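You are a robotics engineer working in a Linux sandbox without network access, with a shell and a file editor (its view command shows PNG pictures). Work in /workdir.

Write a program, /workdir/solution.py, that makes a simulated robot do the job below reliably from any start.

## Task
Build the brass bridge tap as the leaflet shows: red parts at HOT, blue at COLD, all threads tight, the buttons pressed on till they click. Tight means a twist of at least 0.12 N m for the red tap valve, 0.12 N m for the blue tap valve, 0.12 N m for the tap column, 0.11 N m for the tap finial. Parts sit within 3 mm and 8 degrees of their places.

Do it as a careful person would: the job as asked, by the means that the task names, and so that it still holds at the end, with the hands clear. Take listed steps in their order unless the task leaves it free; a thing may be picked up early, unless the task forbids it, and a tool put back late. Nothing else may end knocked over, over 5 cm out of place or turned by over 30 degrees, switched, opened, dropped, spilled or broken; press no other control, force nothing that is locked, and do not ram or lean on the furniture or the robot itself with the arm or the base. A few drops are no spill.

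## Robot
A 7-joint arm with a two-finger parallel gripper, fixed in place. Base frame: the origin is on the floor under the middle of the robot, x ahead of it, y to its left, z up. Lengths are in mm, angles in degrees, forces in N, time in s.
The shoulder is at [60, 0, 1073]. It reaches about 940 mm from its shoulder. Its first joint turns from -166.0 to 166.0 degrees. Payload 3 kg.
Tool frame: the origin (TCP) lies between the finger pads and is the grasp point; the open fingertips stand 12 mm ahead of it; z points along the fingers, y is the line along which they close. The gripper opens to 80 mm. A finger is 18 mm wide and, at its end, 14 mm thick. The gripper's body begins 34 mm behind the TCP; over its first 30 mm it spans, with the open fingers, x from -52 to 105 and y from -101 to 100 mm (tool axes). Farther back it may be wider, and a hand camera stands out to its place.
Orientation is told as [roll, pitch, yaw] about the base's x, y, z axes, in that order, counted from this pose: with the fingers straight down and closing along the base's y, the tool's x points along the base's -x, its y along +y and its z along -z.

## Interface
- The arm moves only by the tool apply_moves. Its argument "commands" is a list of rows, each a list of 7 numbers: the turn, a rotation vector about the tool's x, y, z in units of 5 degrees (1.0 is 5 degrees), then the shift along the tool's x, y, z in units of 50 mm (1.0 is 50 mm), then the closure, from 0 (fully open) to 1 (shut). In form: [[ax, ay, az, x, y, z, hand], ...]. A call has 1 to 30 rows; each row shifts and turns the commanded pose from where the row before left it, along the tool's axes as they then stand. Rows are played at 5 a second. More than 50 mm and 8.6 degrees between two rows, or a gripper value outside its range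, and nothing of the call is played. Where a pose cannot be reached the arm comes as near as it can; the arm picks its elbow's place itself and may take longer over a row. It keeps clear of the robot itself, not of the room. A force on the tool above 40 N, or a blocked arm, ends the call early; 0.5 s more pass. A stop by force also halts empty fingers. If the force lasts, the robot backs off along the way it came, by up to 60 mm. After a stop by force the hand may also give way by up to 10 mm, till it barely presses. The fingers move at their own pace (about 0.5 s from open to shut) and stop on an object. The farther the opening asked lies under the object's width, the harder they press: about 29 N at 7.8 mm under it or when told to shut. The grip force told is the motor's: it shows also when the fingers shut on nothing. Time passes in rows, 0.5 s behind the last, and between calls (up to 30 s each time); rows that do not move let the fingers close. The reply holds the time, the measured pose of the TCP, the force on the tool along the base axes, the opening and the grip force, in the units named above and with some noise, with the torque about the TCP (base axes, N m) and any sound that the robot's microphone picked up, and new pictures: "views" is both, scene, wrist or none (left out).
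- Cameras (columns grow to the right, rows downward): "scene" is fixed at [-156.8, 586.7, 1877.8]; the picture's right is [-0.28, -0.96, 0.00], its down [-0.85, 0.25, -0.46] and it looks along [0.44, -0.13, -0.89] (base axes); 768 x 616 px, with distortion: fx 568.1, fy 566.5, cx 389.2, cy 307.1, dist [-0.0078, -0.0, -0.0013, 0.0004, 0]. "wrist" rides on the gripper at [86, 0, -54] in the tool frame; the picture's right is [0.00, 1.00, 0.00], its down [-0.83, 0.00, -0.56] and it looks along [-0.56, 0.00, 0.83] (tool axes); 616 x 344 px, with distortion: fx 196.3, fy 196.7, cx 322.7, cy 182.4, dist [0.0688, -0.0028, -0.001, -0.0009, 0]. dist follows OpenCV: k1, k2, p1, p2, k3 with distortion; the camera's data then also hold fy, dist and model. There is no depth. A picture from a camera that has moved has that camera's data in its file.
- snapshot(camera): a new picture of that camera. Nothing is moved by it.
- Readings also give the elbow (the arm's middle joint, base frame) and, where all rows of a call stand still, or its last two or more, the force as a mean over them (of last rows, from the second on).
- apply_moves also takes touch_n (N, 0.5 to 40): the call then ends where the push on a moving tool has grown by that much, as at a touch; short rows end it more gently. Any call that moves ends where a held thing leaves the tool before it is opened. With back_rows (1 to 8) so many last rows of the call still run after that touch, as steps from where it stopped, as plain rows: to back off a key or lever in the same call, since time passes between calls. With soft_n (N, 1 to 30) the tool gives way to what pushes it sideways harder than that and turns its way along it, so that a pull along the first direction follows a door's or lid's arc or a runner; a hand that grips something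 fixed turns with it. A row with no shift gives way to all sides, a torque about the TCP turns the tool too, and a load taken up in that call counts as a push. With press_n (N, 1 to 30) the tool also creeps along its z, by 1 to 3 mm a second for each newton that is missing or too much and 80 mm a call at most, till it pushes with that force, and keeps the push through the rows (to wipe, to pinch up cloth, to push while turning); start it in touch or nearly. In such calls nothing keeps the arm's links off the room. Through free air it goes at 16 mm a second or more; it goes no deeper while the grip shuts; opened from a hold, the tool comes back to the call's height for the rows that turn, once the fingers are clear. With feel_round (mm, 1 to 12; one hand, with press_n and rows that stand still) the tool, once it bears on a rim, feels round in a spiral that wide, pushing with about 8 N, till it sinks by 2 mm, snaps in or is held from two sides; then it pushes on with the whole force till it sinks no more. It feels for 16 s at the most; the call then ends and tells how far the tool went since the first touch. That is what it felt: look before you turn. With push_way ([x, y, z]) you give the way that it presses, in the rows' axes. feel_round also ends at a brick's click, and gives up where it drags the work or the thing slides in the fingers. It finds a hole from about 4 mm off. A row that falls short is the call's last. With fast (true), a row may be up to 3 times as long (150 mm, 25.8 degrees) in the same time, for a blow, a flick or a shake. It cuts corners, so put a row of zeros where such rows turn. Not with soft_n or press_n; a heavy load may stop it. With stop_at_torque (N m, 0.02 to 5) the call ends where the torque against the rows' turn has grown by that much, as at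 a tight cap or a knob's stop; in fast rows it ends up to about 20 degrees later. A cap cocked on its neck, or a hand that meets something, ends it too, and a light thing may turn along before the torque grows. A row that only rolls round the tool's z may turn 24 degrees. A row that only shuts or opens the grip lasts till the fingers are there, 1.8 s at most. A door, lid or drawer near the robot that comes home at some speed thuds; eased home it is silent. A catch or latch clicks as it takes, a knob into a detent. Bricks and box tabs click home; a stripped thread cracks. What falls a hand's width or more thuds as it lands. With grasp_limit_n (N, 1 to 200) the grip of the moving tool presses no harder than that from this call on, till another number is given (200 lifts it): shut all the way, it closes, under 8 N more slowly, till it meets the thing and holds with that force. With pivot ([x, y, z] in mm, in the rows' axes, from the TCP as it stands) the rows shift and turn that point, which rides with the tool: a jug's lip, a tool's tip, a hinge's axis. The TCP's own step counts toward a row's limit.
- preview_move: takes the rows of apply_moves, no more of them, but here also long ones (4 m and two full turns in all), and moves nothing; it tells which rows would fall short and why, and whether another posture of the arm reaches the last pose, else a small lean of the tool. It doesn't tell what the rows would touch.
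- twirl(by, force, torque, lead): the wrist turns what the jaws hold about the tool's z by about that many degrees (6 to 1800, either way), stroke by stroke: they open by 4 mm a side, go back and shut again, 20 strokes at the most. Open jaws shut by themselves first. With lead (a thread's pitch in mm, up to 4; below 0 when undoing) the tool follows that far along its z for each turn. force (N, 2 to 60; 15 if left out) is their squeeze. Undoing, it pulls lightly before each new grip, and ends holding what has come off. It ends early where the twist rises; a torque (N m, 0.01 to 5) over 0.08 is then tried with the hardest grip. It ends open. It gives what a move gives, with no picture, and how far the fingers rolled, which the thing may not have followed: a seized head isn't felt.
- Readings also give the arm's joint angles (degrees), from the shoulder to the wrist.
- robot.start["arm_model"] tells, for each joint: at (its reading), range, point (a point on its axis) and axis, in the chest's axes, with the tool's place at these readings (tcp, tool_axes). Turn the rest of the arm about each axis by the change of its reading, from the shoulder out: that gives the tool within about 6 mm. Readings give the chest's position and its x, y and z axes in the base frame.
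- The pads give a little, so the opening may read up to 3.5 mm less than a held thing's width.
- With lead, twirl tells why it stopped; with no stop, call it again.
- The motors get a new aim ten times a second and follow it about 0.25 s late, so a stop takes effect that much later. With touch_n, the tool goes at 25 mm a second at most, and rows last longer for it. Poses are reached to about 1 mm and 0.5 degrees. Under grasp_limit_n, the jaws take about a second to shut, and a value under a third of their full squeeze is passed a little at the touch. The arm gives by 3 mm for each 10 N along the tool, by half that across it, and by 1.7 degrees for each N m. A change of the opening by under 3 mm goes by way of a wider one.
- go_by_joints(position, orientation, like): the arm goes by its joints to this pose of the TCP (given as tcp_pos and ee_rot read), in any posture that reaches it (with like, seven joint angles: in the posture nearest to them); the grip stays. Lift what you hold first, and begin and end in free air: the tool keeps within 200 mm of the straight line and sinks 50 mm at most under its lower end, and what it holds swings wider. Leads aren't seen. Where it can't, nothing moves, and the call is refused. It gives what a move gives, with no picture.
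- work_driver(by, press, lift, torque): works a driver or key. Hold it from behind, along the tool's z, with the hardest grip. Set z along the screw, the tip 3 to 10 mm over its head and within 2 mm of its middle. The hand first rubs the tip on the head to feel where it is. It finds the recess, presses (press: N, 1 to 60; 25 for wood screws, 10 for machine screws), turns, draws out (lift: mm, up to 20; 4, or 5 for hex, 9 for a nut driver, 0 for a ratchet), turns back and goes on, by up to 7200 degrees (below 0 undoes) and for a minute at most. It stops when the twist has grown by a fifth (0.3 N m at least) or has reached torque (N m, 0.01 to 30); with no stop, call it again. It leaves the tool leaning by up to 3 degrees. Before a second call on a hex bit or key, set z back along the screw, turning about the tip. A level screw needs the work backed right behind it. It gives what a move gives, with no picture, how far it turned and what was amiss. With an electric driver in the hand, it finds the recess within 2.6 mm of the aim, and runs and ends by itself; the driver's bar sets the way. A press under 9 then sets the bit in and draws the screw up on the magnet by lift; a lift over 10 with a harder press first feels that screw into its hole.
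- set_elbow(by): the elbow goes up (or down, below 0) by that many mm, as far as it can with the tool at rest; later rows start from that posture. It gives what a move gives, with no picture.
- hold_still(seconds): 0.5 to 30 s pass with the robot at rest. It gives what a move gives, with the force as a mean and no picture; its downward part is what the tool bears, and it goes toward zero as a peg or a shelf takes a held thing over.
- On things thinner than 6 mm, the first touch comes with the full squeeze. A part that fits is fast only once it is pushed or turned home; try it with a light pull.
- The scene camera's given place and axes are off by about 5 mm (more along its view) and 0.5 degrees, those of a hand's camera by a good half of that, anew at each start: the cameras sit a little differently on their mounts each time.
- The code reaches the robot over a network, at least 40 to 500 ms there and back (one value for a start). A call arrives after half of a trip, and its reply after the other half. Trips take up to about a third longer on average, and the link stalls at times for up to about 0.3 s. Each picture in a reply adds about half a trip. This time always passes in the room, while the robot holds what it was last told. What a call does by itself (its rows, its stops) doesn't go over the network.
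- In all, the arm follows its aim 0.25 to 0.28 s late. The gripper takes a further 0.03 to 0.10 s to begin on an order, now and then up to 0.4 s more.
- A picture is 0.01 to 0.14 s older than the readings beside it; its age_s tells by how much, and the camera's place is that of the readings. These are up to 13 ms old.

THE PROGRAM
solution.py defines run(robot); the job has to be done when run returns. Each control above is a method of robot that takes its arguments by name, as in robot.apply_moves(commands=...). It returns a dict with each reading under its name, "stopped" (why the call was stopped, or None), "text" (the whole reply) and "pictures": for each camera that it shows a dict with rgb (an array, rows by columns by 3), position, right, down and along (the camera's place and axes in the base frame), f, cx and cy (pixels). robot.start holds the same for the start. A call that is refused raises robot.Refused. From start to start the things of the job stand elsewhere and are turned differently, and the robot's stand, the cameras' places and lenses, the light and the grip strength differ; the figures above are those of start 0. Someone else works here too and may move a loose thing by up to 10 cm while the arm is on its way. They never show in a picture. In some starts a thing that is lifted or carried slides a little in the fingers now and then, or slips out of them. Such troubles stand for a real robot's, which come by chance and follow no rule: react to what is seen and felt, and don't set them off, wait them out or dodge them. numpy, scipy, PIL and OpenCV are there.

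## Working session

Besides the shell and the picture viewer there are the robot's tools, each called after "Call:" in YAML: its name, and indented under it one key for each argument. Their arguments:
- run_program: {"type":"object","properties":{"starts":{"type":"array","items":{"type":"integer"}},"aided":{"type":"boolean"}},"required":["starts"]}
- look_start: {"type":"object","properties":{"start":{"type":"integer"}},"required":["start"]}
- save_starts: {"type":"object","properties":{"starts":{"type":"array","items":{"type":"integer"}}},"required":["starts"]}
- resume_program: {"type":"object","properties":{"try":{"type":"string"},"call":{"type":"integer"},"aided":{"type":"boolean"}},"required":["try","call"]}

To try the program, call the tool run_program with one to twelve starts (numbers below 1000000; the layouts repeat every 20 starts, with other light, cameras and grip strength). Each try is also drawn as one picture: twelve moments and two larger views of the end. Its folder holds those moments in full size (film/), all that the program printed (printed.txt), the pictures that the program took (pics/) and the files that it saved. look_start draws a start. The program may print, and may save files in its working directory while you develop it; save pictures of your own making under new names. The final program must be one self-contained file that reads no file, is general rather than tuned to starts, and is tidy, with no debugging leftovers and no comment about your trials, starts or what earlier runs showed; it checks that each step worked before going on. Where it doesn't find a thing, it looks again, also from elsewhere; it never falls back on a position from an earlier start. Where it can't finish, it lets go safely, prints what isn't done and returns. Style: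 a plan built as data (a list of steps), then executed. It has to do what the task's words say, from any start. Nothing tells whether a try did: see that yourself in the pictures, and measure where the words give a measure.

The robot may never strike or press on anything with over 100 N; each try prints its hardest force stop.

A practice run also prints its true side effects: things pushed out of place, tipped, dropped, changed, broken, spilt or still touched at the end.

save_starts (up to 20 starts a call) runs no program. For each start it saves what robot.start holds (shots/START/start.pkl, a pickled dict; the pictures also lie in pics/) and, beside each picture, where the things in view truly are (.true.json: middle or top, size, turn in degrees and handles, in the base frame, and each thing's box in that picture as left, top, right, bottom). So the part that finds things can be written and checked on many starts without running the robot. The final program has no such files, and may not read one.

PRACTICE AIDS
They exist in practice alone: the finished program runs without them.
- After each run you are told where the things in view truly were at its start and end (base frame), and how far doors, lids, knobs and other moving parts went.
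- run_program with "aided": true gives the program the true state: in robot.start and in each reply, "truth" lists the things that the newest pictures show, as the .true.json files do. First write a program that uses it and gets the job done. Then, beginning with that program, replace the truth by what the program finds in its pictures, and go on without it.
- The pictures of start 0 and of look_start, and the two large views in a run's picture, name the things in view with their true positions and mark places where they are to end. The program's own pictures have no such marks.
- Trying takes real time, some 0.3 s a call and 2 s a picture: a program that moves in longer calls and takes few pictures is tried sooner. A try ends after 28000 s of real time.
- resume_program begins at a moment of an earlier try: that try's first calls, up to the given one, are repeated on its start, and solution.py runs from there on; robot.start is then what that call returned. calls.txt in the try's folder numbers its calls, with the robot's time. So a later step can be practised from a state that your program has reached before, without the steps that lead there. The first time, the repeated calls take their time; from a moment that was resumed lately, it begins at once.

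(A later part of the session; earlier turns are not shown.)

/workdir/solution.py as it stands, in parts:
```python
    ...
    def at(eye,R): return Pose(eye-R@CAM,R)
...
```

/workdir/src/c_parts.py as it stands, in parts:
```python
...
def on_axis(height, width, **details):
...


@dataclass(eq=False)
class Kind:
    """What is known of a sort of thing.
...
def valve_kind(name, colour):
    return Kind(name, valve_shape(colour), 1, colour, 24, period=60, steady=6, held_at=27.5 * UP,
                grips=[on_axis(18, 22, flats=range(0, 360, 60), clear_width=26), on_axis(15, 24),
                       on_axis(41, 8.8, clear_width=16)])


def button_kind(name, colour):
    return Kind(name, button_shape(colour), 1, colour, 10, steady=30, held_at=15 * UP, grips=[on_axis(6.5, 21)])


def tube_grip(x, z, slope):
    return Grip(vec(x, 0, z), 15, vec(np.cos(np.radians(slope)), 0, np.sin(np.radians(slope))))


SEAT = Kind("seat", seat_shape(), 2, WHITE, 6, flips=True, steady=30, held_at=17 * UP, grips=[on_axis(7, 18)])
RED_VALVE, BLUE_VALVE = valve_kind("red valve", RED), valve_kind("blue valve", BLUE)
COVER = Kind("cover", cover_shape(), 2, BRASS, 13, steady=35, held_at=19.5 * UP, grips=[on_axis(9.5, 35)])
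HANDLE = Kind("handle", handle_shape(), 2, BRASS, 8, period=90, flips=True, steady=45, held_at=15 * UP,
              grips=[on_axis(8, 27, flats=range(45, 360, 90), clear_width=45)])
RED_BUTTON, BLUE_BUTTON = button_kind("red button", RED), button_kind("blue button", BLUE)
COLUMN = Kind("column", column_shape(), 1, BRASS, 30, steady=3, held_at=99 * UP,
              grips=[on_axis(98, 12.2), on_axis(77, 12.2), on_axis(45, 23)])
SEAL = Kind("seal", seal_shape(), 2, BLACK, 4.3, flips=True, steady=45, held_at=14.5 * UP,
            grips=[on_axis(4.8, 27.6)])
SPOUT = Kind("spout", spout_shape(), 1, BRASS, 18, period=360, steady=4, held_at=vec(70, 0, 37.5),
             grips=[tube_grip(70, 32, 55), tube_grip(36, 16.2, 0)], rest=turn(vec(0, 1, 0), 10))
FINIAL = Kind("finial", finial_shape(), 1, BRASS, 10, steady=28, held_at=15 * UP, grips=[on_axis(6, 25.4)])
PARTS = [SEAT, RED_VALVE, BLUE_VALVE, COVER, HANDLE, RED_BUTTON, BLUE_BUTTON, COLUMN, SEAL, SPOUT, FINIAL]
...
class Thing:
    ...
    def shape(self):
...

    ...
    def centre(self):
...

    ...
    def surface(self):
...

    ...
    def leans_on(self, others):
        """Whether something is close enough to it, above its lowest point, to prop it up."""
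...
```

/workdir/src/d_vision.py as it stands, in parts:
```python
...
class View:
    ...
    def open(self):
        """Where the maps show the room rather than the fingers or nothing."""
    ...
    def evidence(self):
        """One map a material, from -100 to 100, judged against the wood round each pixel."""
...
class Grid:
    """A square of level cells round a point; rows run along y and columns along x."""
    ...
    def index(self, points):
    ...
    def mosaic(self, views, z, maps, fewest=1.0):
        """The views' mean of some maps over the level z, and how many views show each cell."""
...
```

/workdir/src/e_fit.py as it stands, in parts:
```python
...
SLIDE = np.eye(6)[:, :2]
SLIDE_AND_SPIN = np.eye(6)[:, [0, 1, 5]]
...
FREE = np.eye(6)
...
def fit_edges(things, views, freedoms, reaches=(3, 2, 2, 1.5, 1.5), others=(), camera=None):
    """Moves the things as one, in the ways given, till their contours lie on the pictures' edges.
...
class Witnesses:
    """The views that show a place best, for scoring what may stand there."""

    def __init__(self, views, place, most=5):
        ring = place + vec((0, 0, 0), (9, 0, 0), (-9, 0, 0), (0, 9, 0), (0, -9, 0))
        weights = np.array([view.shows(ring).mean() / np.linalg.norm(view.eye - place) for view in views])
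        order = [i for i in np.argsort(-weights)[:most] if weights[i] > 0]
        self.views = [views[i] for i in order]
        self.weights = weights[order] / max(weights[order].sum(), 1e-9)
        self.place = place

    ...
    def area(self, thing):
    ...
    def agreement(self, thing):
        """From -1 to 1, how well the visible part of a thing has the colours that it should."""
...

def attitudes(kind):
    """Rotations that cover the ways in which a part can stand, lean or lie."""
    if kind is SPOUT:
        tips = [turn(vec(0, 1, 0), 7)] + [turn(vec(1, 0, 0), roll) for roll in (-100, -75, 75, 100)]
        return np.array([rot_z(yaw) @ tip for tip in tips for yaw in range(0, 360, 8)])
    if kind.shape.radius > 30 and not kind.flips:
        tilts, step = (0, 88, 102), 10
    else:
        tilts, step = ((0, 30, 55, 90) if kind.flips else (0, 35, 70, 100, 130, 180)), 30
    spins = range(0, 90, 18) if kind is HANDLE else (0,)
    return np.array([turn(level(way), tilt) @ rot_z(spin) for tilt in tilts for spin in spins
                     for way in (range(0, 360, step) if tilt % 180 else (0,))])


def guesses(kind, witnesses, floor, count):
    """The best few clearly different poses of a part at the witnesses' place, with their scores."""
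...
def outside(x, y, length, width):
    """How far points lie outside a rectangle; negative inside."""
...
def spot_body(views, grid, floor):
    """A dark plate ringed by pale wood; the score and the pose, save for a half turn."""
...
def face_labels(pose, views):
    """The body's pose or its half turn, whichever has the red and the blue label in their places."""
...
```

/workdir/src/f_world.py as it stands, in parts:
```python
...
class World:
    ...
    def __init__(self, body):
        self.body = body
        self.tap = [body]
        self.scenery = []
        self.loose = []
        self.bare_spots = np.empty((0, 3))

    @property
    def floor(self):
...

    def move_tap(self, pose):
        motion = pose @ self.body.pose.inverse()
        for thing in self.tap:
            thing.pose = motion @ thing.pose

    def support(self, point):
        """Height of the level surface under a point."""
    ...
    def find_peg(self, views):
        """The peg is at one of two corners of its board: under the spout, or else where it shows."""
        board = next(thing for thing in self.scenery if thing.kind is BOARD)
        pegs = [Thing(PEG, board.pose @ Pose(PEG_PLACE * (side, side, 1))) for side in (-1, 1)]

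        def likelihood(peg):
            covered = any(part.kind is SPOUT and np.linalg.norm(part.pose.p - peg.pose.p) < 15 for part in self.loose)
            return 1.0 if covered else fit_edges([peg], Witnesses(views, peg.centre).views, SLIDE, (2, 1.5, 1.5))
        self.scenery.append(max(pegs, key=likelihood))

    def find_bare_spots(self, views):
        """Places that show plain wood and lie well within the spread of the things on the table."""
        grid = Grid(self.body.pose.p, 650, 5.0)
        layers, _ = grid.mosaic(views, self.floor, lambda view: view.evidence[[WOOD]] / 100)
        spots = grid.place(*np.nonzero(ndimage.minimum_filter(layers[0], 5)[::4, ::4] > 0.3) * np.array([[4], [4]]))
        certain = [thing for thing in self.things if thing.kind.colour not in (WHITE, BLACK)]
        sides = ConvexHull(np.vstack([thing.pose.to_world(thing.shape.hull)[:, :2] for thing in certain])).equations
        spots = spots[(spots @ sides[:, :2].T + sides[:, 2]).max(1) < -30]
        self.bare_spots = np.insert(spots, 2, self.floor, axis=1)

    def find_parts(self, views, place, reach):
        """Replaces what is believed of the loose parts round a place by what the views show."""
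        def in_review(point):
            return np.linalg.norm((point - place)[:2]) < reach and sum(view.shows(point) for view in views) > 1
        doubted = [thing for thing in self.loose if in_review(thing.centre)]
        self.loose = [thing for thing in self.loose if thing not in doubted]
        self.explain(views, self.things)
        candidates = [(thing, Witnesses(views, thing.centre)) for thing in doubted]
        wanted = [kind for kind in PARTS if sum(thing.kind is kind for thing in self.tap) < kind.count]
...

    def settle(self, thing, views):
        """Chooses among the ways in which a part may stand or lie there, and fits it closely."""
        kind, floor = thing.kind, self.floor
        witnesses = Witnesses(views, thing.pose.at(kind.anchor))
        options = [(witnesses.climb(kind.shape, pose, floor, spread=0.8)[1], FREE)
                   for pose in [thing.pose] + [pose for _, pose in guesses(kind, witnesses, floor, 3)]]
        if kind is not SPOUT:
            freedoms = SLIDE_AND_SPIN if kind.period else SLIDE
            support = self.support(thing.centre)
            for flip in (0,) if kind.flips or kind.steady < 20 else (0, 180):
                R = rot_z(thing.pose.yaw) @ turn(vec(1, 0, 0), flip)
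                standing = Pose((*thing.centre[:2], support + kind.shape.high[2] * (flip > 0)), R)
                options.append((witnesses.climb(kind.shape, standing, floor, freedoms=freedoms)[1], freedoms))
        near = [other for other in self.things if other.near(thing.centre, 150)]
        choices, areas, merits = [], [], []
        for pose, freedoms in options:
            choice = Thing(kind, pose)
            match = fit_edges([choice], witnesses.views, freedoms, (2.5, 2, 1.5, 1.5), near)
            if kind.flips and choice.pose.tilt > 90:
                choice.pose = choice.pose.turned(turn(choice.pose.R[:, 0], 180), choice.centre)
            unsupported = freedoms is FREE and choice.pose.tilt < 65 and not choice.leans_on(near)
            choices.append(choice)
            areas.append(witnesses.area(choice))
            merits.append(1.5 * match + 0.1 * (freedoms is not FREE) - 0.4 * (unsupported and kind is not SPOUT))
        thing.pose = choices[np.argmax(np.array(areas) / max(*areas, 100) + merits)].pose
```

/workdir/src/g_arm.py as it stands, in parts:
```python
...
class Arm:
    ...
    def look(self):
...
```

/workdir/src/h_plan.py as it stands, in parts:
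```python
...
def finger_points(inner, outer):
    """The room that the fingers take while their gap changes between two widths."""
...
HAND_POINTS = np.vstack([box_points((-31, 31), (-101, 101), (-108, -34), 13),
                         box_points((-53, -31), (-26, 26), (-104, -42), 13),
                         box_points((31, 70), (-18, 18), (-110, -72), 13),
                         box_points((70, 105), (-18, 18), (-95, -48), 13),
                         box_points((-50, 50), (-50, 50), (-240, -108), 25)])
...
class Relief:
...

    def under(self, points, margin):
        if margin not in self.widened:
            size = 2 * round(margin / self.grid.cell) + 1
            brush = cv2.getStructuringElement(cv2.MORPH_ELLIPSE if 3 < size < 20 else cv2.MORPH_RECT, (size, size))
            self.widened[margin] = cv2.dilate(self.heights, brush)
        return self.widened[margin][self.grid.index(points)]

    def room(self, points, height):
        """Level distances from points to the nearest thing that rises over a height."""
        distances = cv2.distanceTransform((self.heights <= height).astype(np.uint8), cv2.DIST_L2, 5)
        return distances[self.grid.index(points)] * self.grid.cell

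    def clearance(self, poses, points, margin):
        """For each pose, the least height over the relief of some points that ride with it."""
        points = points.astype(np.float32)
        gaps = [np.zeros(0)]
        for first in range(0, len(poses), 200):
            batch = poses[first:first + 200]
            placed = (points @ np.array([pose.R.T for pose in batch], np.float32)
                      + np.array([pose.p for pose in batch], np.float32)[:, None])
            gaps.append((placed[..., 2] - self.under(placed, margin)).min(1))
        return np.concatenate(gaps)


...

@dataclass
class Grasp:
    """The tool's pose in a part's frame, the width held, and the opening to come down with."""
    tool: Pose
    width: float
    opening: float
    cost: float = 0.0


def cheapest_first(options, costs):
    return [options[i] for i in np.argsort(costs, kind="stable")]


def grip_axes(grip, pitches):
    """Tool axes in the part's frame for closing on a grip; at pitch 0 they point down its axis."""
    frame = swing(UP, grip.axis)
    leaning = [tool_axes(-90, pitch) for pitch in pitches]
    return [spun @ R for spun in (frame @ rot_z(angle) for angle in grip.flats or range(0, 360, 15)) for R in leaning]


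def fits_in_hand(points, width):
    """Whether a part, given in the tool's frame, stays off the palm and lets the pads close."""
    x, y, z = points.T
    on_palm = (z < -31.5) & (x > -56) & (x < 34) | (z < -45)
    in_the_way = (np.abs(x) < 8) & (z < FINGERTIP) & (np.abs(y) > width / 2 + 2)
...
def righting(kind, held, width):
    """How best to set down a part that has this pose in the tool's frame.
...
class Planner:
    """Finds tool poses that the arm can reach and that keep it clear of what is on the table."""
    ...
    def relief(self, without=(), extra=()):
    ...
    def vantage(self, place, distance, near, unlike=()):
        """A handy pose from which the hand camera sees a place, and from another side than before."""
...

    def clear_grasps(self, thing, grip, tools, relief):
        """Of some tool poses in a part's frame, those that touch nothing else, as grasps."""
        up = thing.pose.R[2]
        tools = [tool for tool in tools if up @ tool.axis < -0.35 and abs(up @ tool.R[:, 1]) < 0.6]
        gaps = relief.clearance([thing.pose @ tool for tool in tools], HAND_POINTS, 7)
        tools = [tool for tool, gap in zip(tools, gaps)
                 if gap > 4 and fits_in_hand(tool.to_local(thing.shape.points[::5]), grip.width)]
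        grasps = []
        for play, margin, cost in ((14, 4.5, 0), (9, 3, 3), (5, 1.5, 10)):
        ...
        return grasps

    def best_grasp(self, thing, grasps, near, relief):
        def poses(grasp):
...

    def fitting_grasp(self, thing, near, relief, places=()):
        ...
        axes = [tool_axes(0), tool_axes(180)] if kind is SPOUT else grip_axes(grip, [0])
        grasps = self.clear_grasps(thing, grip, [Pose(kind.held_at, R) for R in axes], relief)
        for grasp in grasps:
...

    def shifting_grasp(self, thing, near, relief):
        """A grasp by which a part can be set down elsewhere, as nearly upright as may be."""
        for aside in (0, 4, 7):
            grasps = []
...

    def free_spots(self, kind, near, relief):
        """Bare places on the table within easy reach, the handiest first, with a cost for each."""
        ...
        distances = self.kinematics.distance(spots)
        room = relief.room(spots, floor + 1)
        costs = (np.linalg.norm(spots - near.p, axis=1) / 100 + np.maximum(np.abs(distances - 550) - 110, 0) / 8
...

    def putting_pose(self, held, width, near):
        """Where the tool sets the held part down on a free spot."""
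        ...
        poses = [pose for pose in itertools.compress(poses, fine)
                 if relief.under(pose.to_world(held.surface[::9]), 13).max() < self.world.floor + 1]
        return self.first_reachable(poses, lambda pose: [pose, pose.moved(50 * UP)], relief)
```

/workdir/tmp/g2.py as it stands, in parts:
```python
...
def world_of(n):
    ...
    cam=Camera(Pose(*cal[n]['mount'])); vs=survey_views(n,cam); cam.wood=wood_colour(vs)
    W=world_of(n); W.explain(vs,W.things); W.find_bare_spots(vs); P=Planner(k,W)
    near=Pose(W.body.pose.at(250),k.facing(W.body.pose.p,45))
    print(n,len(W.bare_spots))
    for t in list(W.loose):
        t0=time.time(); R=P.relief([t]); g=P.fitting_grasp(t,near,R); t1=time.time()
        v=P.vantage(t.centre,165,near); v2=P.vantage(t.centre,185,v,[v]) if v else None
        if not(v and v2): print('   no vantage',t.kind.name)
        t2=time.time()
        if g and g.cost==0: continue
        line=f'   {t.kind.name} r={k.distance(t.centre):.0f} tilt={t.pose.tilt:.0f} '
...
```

```bash
cd /workdir; python - <<'E'
s=open('src/c_parts.py').read()
a=s.index("@dataclass\nclass Grip"); b=s.index("@dataclass(eq=False)\nclass Kind")
s=s[:a]+'''@dataclass
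class Grip:
    """A band for the pads to close across: its ends, its width, and the room that they need round it."""
    start: np.ndarray
    end: np.ndarray
    width: float
    flats: tuple = ()
    clear_width: float = 0.0

    @property
    def middle(self):
        return (self.start + self.end) / 2

    def covered(self, tool):
        """How many mm of the band lie between the pads."""
        x, _, z = tool.to_local(np.linspace(self.start, self.end, 24)).T
        return np.mean((np.abs(x) < 8) & (z > -8) & (z < 11.8)) * np.linalg.norm(self.end - self.start)


def band(bottom, top, width, **details):
    return Grip(bottom * UP, top * UP, width, **details)


'''+s[b:]
s=s.replace("""grips=[on_axis(18, 22, flats=range(0, 360, 60), clear_width=26), on_axis(15, 24),
                       on_axis(41, 8.8, clear_width=16)])""","""grips=[band(9, 21, 22, flats=range(0, 360, 60), clear_width=26), band(9, 21, 24),
                       band(32, 52, 8.8, clear_width=16)])""")
s=s.replace("grips=[on_axis(6.5, 21)]","grips=[band(0, 11, 21.4)]")
s=s.replace('''def tube_grip(x, z, slope):
    return Grip(vec(x, 0, z), 15, vec(np.cos(np.radians(slope)), 0, np.sin(np.radians(slope))))


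''','')
s=s.replace("grips=[on_axis(7, 18)]","grips=[band(1, 11, 18)]")
s=s.replace("grips=[on_axis(9.5, 35)]","grips=[band(1, 16, 35)]")
s=s.replace("grips=[on_axis(8, 27, flats=range(45, 360, 90), clear_width=45)]","grips=[band(3, 13, 27, flats=range(45, 360, 90), clear_width=44)]")
s=s.replace("grips=[on_axis(98, 12.2), on_axis(77, 12.2), on_axis(45, 23)]","grips=[band(88, 110, 12.2), band(68, 88, 12.2), band(39, 53, 23)]")
s=s.replace("grips=[on_axis(4.8, 27.6)]","grips=[band(0, 8.6, 27.6)]")
s=s.replace("grips=[tube_grip(70, 32, 55), tube_grip(36, 16.2, 0)], rest=turn(vec(0, 1, 0), 10))","""grips=[Grip(vec(63, 0, 22), vec(77, 0, 42), 15), Grip(vec(28, 0, 16.3), vec(48, 0, 16), 15)],
             rest=turn(vec(0, 1, 0), 10))""")
s=s.replace("grips=[on_axis(6, 25.4)]","grips=[band(0, 10.6, 25.4)]")
open('src/c_parts.py','w').write(s)

s=open('src/h_plan.py').read()
s=s.replace("frame = swing(UP, grip.axis)","frame = swing(UP, grip.end - grip.start)")
a=s.index("    def clear_grasps("); b=s.index("    def best_grasp(")
s=s[:a]+'''    def clear_grasps(self, thing, grip, tools, relief, most_lift):
        """Grasps from tool poses in a part's frame, each raised till it touches nothing else."""
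        up = thing.pose.R[2]
        tools = [tool for tool in tools if up @ tool.axis < -0.35 and abs(up @ tool.R[:, 1]) < 0.6]
        poses = [thing.pose @ tool for tool in tools]
        palm = relief.clearance(poses, HAND_POINTS, 7) - 4
        grasps = []
        for play, margin, cost in ((14, 4.5, 0), (9, 3, 3), (5, 1.5, 10)):
            opening = max(grip.width, grip.clear_width) + play
            fingers = relief.clearance(poses, finger_points(grip.width + 2 * margin, opening), margin) - 1.5
            lifts = np.maximum(-np.minimum(palm, fingers), 0)
            for i in np.flatnonzero(lifts < most_lift):
                tool = tools[i].moved(lifts[i] * up)
                covered = grip.covered(tool)
                if covered > 3 and fits_in_hand(tool.to_local(thing.shape.points[::5]), grip.width):
                    grasps.append(Grasp(tool, grip.width, opening, cost + 1.5 * max(8 - covered, 0)))
        return grasps

'''+s[b:]
s=s.replace("[Pose(kind.held_at, R) for R in axes], relief)","[Pose(kind.held_at, R) for R in axes], relief, 2.0)")
a=s.index("        for aside in (0, 4, 7):"); b=s.index("    def free_spots(")
s=s[:a]+'''        best = None
        for aside in (0, 3.5, 7):
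            grasps = [best] if best else []
            for rank, grip in enumerate(thing.kind.grips):
                tools = [Pose(grip.middle - R @ vec(x, 0, depth), R)
                         for R in grip_axes(grip, range(-180, 180, 8)) for x in {-aside, aside} for depth in (1, 6)]
                for grasp in self.clear_grasps(thing, grip, tools, relief, 16):
                    pose = thing.pose @ grasp.tool
                    grasp.cost += (righting(thing.kind, grasp.tool.inverse(), grip.width)[0] + rank + aside / 3
                                   + (angle_between(pose.axis, -UP) / 35) ** 2 + 25 * pose.R[2, 1] ** 2)
                    grasps += [grasp] * int(grasp.cost < 400)
            best = self.best_grasp(thing, grasps, near, relief)
            if best and best.cost < 10:
                break
        return best

'''+s[b:]
open('src/h_plan.py','w').write(s)
s=open('tmp/g2.py').read()
s=s.replace("if g and g.cost==0: continue","if g and g.cost<4.5: continue")
s=s.replace("""    W=world_of(n);""","""    W=world_of(n)
    for t in W.loose:
        if t.kind in(RED_BUTTON,BLUE_BUTTON,SEAL,SEAT) and 0<t.pose.tilt<43 and not(n in(27,28) and t.kind is SEAL): t.pose=Pose((*t.centre[:2],W.support(t.centre)))
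    """.rstrip(' ')+"   ")
s=s.replace("""        v=P.vantage(t.centre,165,near); v2=P.vantage(t.centre,185,v,[v]) if v else None
        if not(v and v2): print('   no vantage',t.kind.name)
""","")
open('tmp/g2.py','w').write(s)
E
python tmp/g2.py 20 21 23 24 25 > tmp/o1 & python tmp/g2.py 26 27 28 30 31 > tmp/o2; wait; cat tmp/o1 tmp/o2
```

```text
20 384
   column r=851 tilt=0  cost 1 lean 20 w 12.2 at [  0.  -2. 105.] put lean 20 tilt 0 r 638 moved 335 [0.2 0.  2.3 0.3]
   finial r=866 tilt=0  cost 3 lean 20 w 25.4 at [ 0. -0. 16.] put lean 20 tilt 0 r 630 moved 265 [0.1 0.  0.9 0.2]
21 357
   column r=847 tilt=0  cost 1 lean 20 w 12.2 at [  1.  -2. 105.] put lean 20 tilt 0 r 663 moved 627 [0.2 0.  4.3 0.4]
   handle r=373 tilt=36  cost 3 lean 16 w 27 at [ 2.  2. 17.] put lean 44 tilt 8 r 637 moved 297 [0.1 0.  0.3 0.3]
   seat r=522 tilt=0  cost 7 lean 20 w 18 at [-1. -2. 19.] put lean 20 tilt 0 r 621 moved 372 [0.  0.  0.2 0.3]
23 454
   cover r=690 tilt=150  cost 54 lean 58 w 35 at [ 3. -9.  2.] put lean 32 tilt 60 r 525 moved 312 [0.  0.  3.6 0.2]
   seat r=682 tilt=0  tight 13.25
24 325
   red valve r=823 tilt=0  cost 2 lean 12 w 8.8 at [ 1. -1. 54.] put lean 12 tilt 0 r 686 moved 367 [0.1 0.  1.5 0.3]
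   seat r=803 tilt=0  cost 3 lean 28 w 18 at [ 0. -0. 17.] put lean 28 tilt 0 r 578 moved 243 [0.  0.  0.3 0.3]
   seal r=688 tilt=52  cost 7 lean 48 w 27.6 at [ 6.  4. 16.] put lean 4 tilt 0 r 671 moved 304 [0.  0.  0.2 0.3]
25 330
   handle r=685 tilt=15  cost 4 lean 10 w 27 at [ 3. -0. 19.] put lean 12 tilt 0 r 498 moved 304 [0.  0.  0.3 0.3]
   seal r=342 tilt=0  cost 3 lean 4 w 27.6 at [-0.  0. 14.] put lean 4 tilt 0 r 475 moved 150 [0.1 0.  0.5 0.3]
   red button r=486 tilt=97  cost 66 lean 20 w 21.4 at [-9.  8. 10.] put lean 52 tilt 64 r 491 moved 293 [0.  0.  0.5 0.2]
   seat r=774 tilt=83  NO GRASP
26 416
   red button r=852 tilt=0  cost 2 lean 28 w 21.4 at [-0. -0. 17.] put lean 28 tilt 0 r 620 moved 282 [0.2 0.  1.2 0.3]
   seat r=582 tilt=0  cost 2 lean 36 w 18 at [-1.  0. 17.] put lean 32 tilt 4 r 621 moved 160 [0.  0.  0.2 0.2]
27 402
   spout r=660 tilt=11  cost 1 lean 13 w 15 at [68.  0. 41.] put lean 11 tilt 10 r 443 moved 356 [0.  0.  0.4 0.4]
   cover r=652 tilt=96  NO GRASP
28 327
   red valve r=800 tilt=0  cost 2 lean 4 w 8.8 at [ 0. -0. 48.] put lean 4 tilt 0 r 502 moved 410 [0.1 0.  2.5 0.2]
   finial r=880 tilt=0  NO GRASP
   seal r=573 tilt=0  cost 8 lean 20 w 27.6 at [-3. -2. 16.] put lean 16 tilt 4 r 517 moved 68 [0.  0.  0.6 0.2]
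   seal r=543 tilt=43  tight 8.55
   blue valve r=769 tilt=0  tight 4.5
   seat r=813 tilt=0  cost 0 lean 4 w 18 at [-0. -0. 14.] put lean 4 tilt 0 r 520 moved 303 [0.1 0.  0.5 0.2]
30 313
   spout r=652 tilt=6  cost 0 lean 3 w 15 at [69.  0. 38.] put lean 1 tilt 10 r 538 moved 426 [0.  0.  0.6 0.3]
   column r=799 tilt=0  cost 0 lean 12 w 12.2 at [  1.  -1. 105.] put lean 12 tilt 0 r 538 moved 311 [0.2 0.  4.2 0.3]
   finial r=599 tilt=102  cost 54 lean 16 w 25.4 at [-7.  9.  7.] put lean 52 tilt 48 r 528 moved 74 [0.  0.  0.6 0.2]
   red button r=851 tilt=0  cost 2 lean 28 w 21.4 at [ 0. -0. 17.] put lean 28 tilt 0 r 537 moved 314 [0.2 0.  0.9 0.2]
   seat r=871 tilt=0  cost 3 lean 28 w 18 at [ 0. -0. 17.] put lean 28 tilt 0 r 537 moved 335 [0.1 0.  0.9 0.3]
   seat r=680 tilt=0  cost 9 lean 44 w 18 at [-3. -3. 17.] put lean 40 tilt 4 r 535 moved 215 [0.  0.  0.2 0.2]
31 407
   cover r=555 tilt=0  cost 0 lean 12 w 35 at [-0. -0. 16.] put lean 12 tilt 0 r 501 moved 58 [0.  0.  0.4 0.2]
   handle r=670 tilt=0  tight 10.0
   finial r=858 tilt=0  cost 3 lean 20 w 25.4 at [-0.  0. 16.] put lean 20 tilt 0 r 498 moved 479 [0.1 0.  0.5 0.2]
   blue valve r=883 tilt=0  cost 2 lean 36 w 22 at [-3.  2. 20.] put lean 36 tilt 0 r 854 moved 47 [0.1 0.  2.4 0.2]
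   seat r=803 tilt=0  cost 0 lean 4 w 18 at [-0. -0. 14.] put lean 4 tilt 0 r 498 moved 431 [0.1 0.  1.  0.2]
```

View /workdir/tmp/b.png

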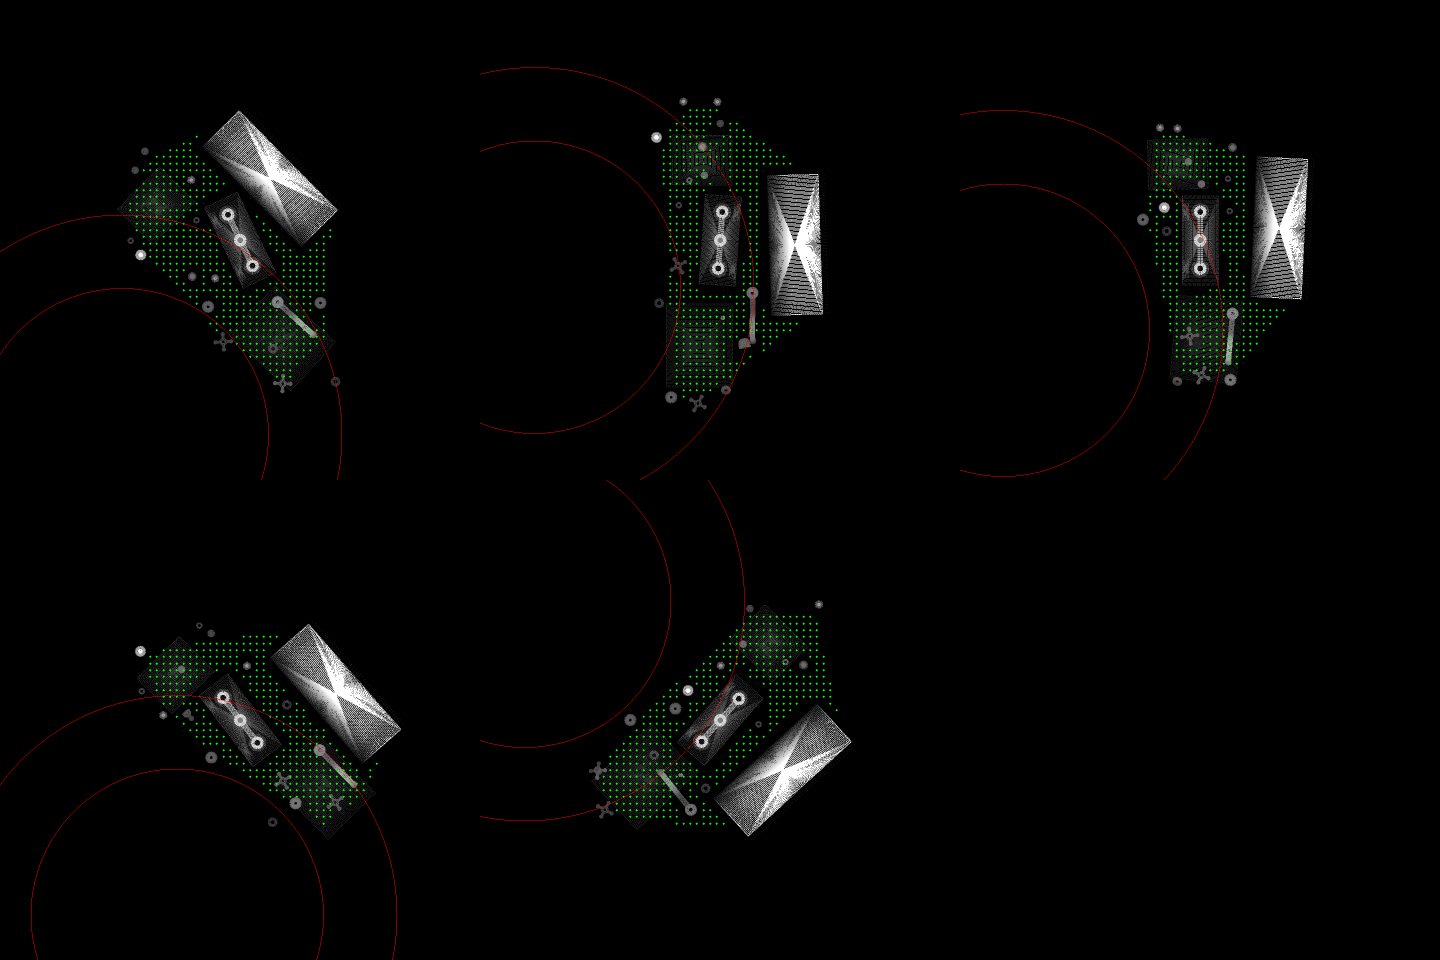

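```bash
cd /workdir; python - <<'E'
s=open('src/f_world.py').read()
a=s.index("    def find_bare_spots("); b=s.index("    def find_parts(")
s=s[:a]+'''    def find_bare_spots(self, views):
        """Places that show plain wood, well within the spread of the things and off the block's holes."""
        grid = Grid(self.body.pose.p, 650, 5.0)
        layers, _ = grid.mosaic(views, self.floor, lambda view: view.evidence[[WOOD]] / 100)
        rows, columns = np.nonzero(ndimage.minimum_filter(layers[0], 3)[::3, ::3] > 0.2)
        spots = np.insert(grid.place(3 * rows, 3 * columns), 2, self.floor, axis=1)
        certain = [thing for thing in self.things if thing.kind.colour not in (WHITE, BLACK)]
        sides = ConvexHull(np.vstack([thing.pose.to_world(thing.shape.hull)[:, :2] for thing in certain])).equations
        x, y, _ = self.one(BLOCK).pose.to_local(spots).T
        off_holes = (np.abs(x) < 12) | (outside(x, y, *BLOCK_SIZE[:2]) > 0)
        spots = spots[off_holes & ((spots[:, :2] @ sides[:, :2].T + sides[:, 2]).max(1) < -30)]
        self.bare_spots = np.array([vec(*spot[:2], self.support(spot)) for spot in spots])

'''+s[b:]
s=s.replace("        board = next(thing for thing in self.scenery if thing.kind is BOARD)\n","")
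s=s.replace("Thing(PEG, board.pose @","Thing(PEG, self.one(BOARD).pose @")
s=s.replace('''    def move_tap(self, pose):''','''    def one(self, kind):
        return next(thing for thing in self.things if thing.kind is kind)

    def move_tap(self, pose):''')
a=s.index("    def settle(self")
s=s[:a]+'''    def settle(self, thing, views):
        """Chooses among the ways in which a part may stand or lie there, and fits it closely."""
        kind, floor = thing.kind, self.floor
        witnesses = Witnesses(views, thing.pose.at(kind.anchor))
        options = [(witnesses.climb(kind.shape, pose, floor, spread=0.8)[1], FREE)
                   for pose in [thing.pose] + [pose for _, pose in guesses(kind, witnesses, floor, 3)]]
        if kind is not SPOUT:
            freedoms = SLIDE_AND_SPIN if kind.period else SLIDE
            support = self.support(thing.centre)
            for flip in (0,) if kind.flips or kind.steady < 20 else (0, 180):
                R = rot_z(thing.pose.yaw) @ turn(vec(1, 0, 0), flip)
                standing = Pose((*thing.centre[:2], support + kind.shape.high[2] * (flip > 0)), R)
                options.append((witnesses.climb(kind.shape, standing, floor, freedoms=freedoms)[1], freedoms))
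        near = [other for other in self.things if other.near(thing.centre, 150)]
        choices, merits = witnesses.rate(kind, options, near)
        for i, (choice, (_, freedoms)) in enumerate(zip(choices, options)):
            if kind.flips and choice.pose.tilt > 90:
                choice.pose = choice.pose.turned(turn(choice.pose.R[:, 0], 180), choice.centre)
            if freedoms is not FREE:
                merits[i] += 0.1
            elif choice.pose.tilt < 65 and kind is not SPOUT and not choice.leans_on(near):
                merits[i] -= 0.4
        thing.pose = choices[merits.argmax()].pose

    def track_tap(self, views):
        """Fits the tap anew from where it was believed to be; tells whether it is there."""
        before = self.body.pose
        witnesses = Witnesses(views, self.body.centre, spread=80)
        for climb in (False, True):
            if climb:
                self.move_tap(witnesses.climb(BODY.shape, before, -np.inf, 1.5, 9, SLIDE_AND_SPIN)[1])
            start = self.body.pose
            match = fit_edges([self.body], views, SLIDE_AND_SPIN, (4, 3, 3, 2, 2, 1.5, 1.5), self.tap)
            self.body.pose, fitted = start, self.body.pose
            self.move_tap(fitted)
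            if match > 0.6 * self.usual_match and witnesses.agreement(self.body) > 0.3:
                return True
        self.move_tap(before)
        return False
'''
s=s.replace("        self.bare_spots = np.empty((0, 3))\n","        self.bare_spots = np.empty((0, 3))\n        self.usual_match = 0.0\n")
open('src/f_world.py','w').write(s)

s=open('src/e_fit.py').read()
s=s.replace("""    def __init__(self, views, place, most=5):
        ring = place + vec((0, 0, 0), (9, 0, 0), (-9, 0, 0), (0, 9, 0), (0, -9, 0))
""","""    def __init__(self, views, place, most=5, spread=9.0):
        ring = place + spread * vec((0, 0, 0), (1, 0, 0), (-1, 0, 0), (0, 1, 0), (0, -1, 0))
""")
s=s.replace('''

def attitudes(kind):''','''
    def rate(self, kind, options, others=()):
        """Fits each (pose, freedoms) to the edges; gives the things and a merit for each."""
        things = [Thing(kind, pose) for pose, _ in options]
        matches = np.array([fit_edges([thing], self.views, freedoms, (2.5, 2, 1.5, 1.5), others)
                            for thing, (_, freedoms) in zip(things, options)])
        areas = np.array([self.area(thing) for thing in things])
        return things, areas / max(areas.max(), 100) + 1.5 * matches


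def attitudes(kind):''')
open('src/e_fit.py','w').write(s)

s=open('src/h_plan.py').read()
a=s.index("    def room(self"); b=s.index("    def clearance(")
s=s[:a]+'''    def room(self, points, height=None):
        """Level distances from points to the nearest thing over a height, or else to any step."""
        closed = self.widen(3)
        plain = self.widen(4.5) - closed < 2 if height is None else closed <= height
        distances = cv2.distanceTransform(plain.astype(np.uint8), cv2.DIST_L2, 5)
        return distances[self.grid.index(points)] * self.grid.cell + 3

'''+s[b:]
s=s.replace('''    def under(self, points, margin):
        if margin''','''    def widen(self, margin):
        if margin''')
s=s.replace('''        return self.widened[margin][self.grid.index(points)]
''','''        return self.widened[margin]

    def under(self, points, margin):
        return self.widen(margin)[self.grid.index(points)]
''')
s=s.replace("room = relief.room(spots, floor + 1)","room = relief.room(spots) * (np.abs(relief.under(spots, 3) - spots[:, 2]) < 1.5)")
s=s.replace("""                 if relief.under(pose.to_world(held.surface[::9]), 13).max() < self.world.floor + 1]""","""                 if np.abs(relief.under(pose.to_world(held.surface[::9]), 7) - pose.p[2] + height).max() < 1.5]""")
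open('src/h_plan.py','w').write(s)
E
cat > src/i_job.py <<'E'
# ---------------------------------------------------------------- the job

USUAL_TABLE_HEIGHT = 900.0
TWIST = 0.2
HOT, MIDDLE, COLD = -POST_SPACING, 0.0, POST_SPACING


@dataclass
class Step:
    """A part and its post, with the heights of its foot over the table.

    The part first meets the tap at entry, is carried down to release, and ends at home.
    It is screwed in if it has a thread's lead, and has a yaw if that matters.
    """
    kind: Kind
    post: float
    entry: float
    release: float
    home: float
    lead: float = 0.0
    yaw: float = None
    clicks: bool = False

    def __str__(self):
        place = {HOT: "HOT", MIDDLE: "the middle post", COLD: "COLD"}[self.post]
        return f"{self.kind.name} at {place}"

    def pose(self, body, height, spin=0.0):
        return body.pose @ Pose((self.post, 0, height), rot_z((self.yaw or 0) + spin))


PLAN = [
    Step(SEAT, HOT, 90, 86, 68),
    Step(SEAT, COLD, 90, 86, 68),
    Step(RED_VALVE, HOT, 90, 88, 82.3, lead=2.0),
    Step(BLUE_VALVE, COLD, 90, 88, 82.3, lead=2.0),
    Step(COVER, HOT, 140, 90, 90),
    Step(COVER, COLD, 140, 90, 90),
    Step(HANDLE, HOT, 140, 117, 117, yaw=0),
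    Step(HANDLE, COLD, 140, 117, 117, yaw=0),
    Step(RED_BUTTON, HOT, 140, 133, 133, clicks=True),
    Step(BLUE_BUTTON, COLD, 140, 133, 133, clicks=True),
    Step(COLUMN, MIDDLE, 90, 88, 82.3, lead=2.0),
    Step(SEAL, MIDDLE, 210, 168, 145.3),
    Step(SPOUT, MIDDLE, 210, 154, 154, yaw=-90),
    Step(SEAL, MIDDLE, 210, 190.4, 190.4),
    Step(FINIAL, MIDDLE, 210, 208, 200, lead=1.0),
]


class Setback(Exception):
    """Something did not work out, and is worth another try."""


class Hand:
    """Looks, picks up and puts down, keeping the world up to date as it does."""

    def __init__(self, arm, world):
        self.arm, self.world = arm, world
        self.planner = Planner(arm.kinematics, world)
        self.held = None
        self.held_width = 0.0

    def travel(self, goal, rest=0):
        """Goes to a pose over everything in the way, and feels its way down to it."""
        arm = self.arm
        route = self.planner.route(arm.pose, goal, max(arm.opening, arm.width), self.held)
        if route[0].p[2] > arm.pose.p[2] + 10:
            self.check(arm.go(route[0], pace=25))
        sinks = route[-1].p[2] > goal.p[2] + 12
        self.check(arm.go(*route[1:-1], route[-1] if sinks else goal, rest=0 if sinks else rest))
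        if sinks:
            self.check(arm.go(goal, pace=10, rest=rest, touch_n=6))

    def check(self, arrived):
        if self.held and ("left the tool" in self.arm.stopped or self.arm.opening < self.held_width - 6):
            name, self.held = self.held.kind.name, None
            raise Setback(f"the {name} slipped out of the fingers")
        if not arrived:
            raise Setback(f"a move ended early: {self.arm.stopped or 'out of reach'}")

    def look_from(self, pose):
        if pose is None:
            raise Setback("there is no pose to look from")
        if not self.held:
            self.arm.width = OPEN_WIDE
        self.travel(pose, rest=1)
        return self.arm.look()

    def look_round(self, place, distance, near=None):
        """Two views of a place from different sides, the second one handy for a pose."""
        first = self.planner.vantage(place, distance, near or self.arm.pose)
        second = first and self.planner.vantage(place, distance, first, unlike=[first])
        if near and second:
            first, second = second, first
        return [self.look_from(first), self.look_from(second)]

    def find_tap(self):
        """Finds the tap again after it has been moved."""
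        world = self.world
        for distance in (260, 340):
            views = self.look_round(world.body.pose.at(60), distance)
            if world.track_tap(views):
                return views
            before = world.body.pose
            world.move_tap(face_labels(spot_body(views, Grid(before.p, 280, 4.0), world.floor)[1], views))
            if world.track_tap(views):
                return views
            world.move_tap(before)
        raise Setback("the tap body is not to be seen")

    def review(self, views, place, reach):
        """Brings the parts round a place up to date, after making sure of the tap."""
        body = self.world.body
        net, whole = Witnesses(views, body.centre, spread=80).areas(body.shape, [body.pose.p], [body.pose.R])
        if whole[0] > 9000 and net[0] < 0.3 * whole[0]:
            self.find_tap()
        self.world.find_parts(views, place, reach)

    def inspect(self, thing, near=None):
        """Takes a close look at a loose part; gives what is now known of it, or None if it is gone."""
        for _ in range(3):
            place = thing.centre
            distance = 135 + 1.3 * thing.shape.radius
            self.review(self.look_round(place, distance, near), place, 50 + thing.shape.radius)
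            alike = [other for other in self.world.loose if other.kind is thing.kind and other.near(place, 130)]
            if not alike:
                return None
            thing = min(alike, key=lambda other: np.linalg.norm(other.centre - place))
            if np.linalg.norm(thing.centre - place) < 30:
                break
        return thing

    def measure_held(self, view):
        """Corrects the held part's pose in the hand by a picture."""
        kind, pose = self.held.kind, view.tool @ self.held.pose
        x, y, z = view.tool.R.T
        sliding = np.column_stack([np.r_[x, 0, 0, 0], np.r_[z, 0, 0, 0]])
        rocking = np.column_stack([sliding, np.r_[0, 0, 0, y]])
        witnesses = Witnesses([view], pose.to_world(kind.shape.centre))
        options = [(pose, sliding), (pose, rocking)] + [
            (witnesses.climb(kind.shape, pose, -np.inf, freedoms=freedoms)[1], freedoms)
            for freedoms in (sliding, rocking)]
        things, merits = witnesses.rate(kind, options)
        self.held.pose = view.tool.inverse() @ things[np.argmax(merits + (0.12, 0.04, 0.06, 0))].pose

    def close_on(self, thing, grasp):
        """Comes down on a part and grips it; gives its pose in the hand."""
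        arm, pose = self.arm, thing.pose @ grasp.tool
        way_in = unit(pose.axis - UP)
        arm.width = grasp.opening
        self.travel(pose.moved(-way_in * 30))
        self.check(arm.go(pose.moved(-way_in * 8), pace=8, touch_n=4) and arm.go(pose, pace=4, touch_n=4))
        arm.settle(pose, within=0.8, tries=1)
        planned = grasp.tool.inverse()
        held = planned.moved(((arm.pose.inverse() @ thing.pose).p - planned.p) * (1, 0, 1))
        arm.grip(0)
        if not -4.5 < arm.opening - grasp.width < 3.5:
            found = arm.opening
            arm.grip(grasp.opening)
            raise Setback(f"the fingers closed to {found:.0f} mm on the {thing.kind.name}")
        return held

    def pick(self, thing, grasp):
        self.held = Thing(thing.kind, self.close_on(thing, grasp))
        self.held_width = self.arm.opening
        self.world.loose.remove(thing)
        self.check(self.arm.go(self.arm.pose.moved(45 * UP), pace=12))

    def let_go(self, play=11.0):
        """Opens the fingers and draws them off."""
        arm = self.arm
        self.held = None
        arm.grip(min(arm.opening + play, OPEN_WIDE))
        arm.go(arm.pose.moved(unit(UP - arm.pose.axis) * 28), pace=10)

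    def put_down(self):
        """Sets the held part on a free spot, as nearly upright as it can be."""
        arm = self.arm
        pose = self.planner.putting_pose(self.held, self.held_width, arm.pose)
        for _ in range(2):
            if pose is None:
                raise Setback(f"there is no free spot for the {self.held.kind.name}")
            self.travel(pose.moved(30 * UP), rest=1)
            self.measure_held(arm.look())
            pose = self.planner.putting_pose(self.held, self.held_width, arm.pose, arm.pose @ self.held.pose)
        arm.go(pose.moved(6 * UP), pace=8, touch_n=3)
        arm.go(pose.moved(-1.0 * UP), pace=2, touch_n=2.5)
        self.check(True)
        thing = Thing(self.held.kind, arm.pose @ self.held.pose)
        self.world.loose.append(thing)
        self.let_go()
        return thing
E
```

```text
(no output)
```

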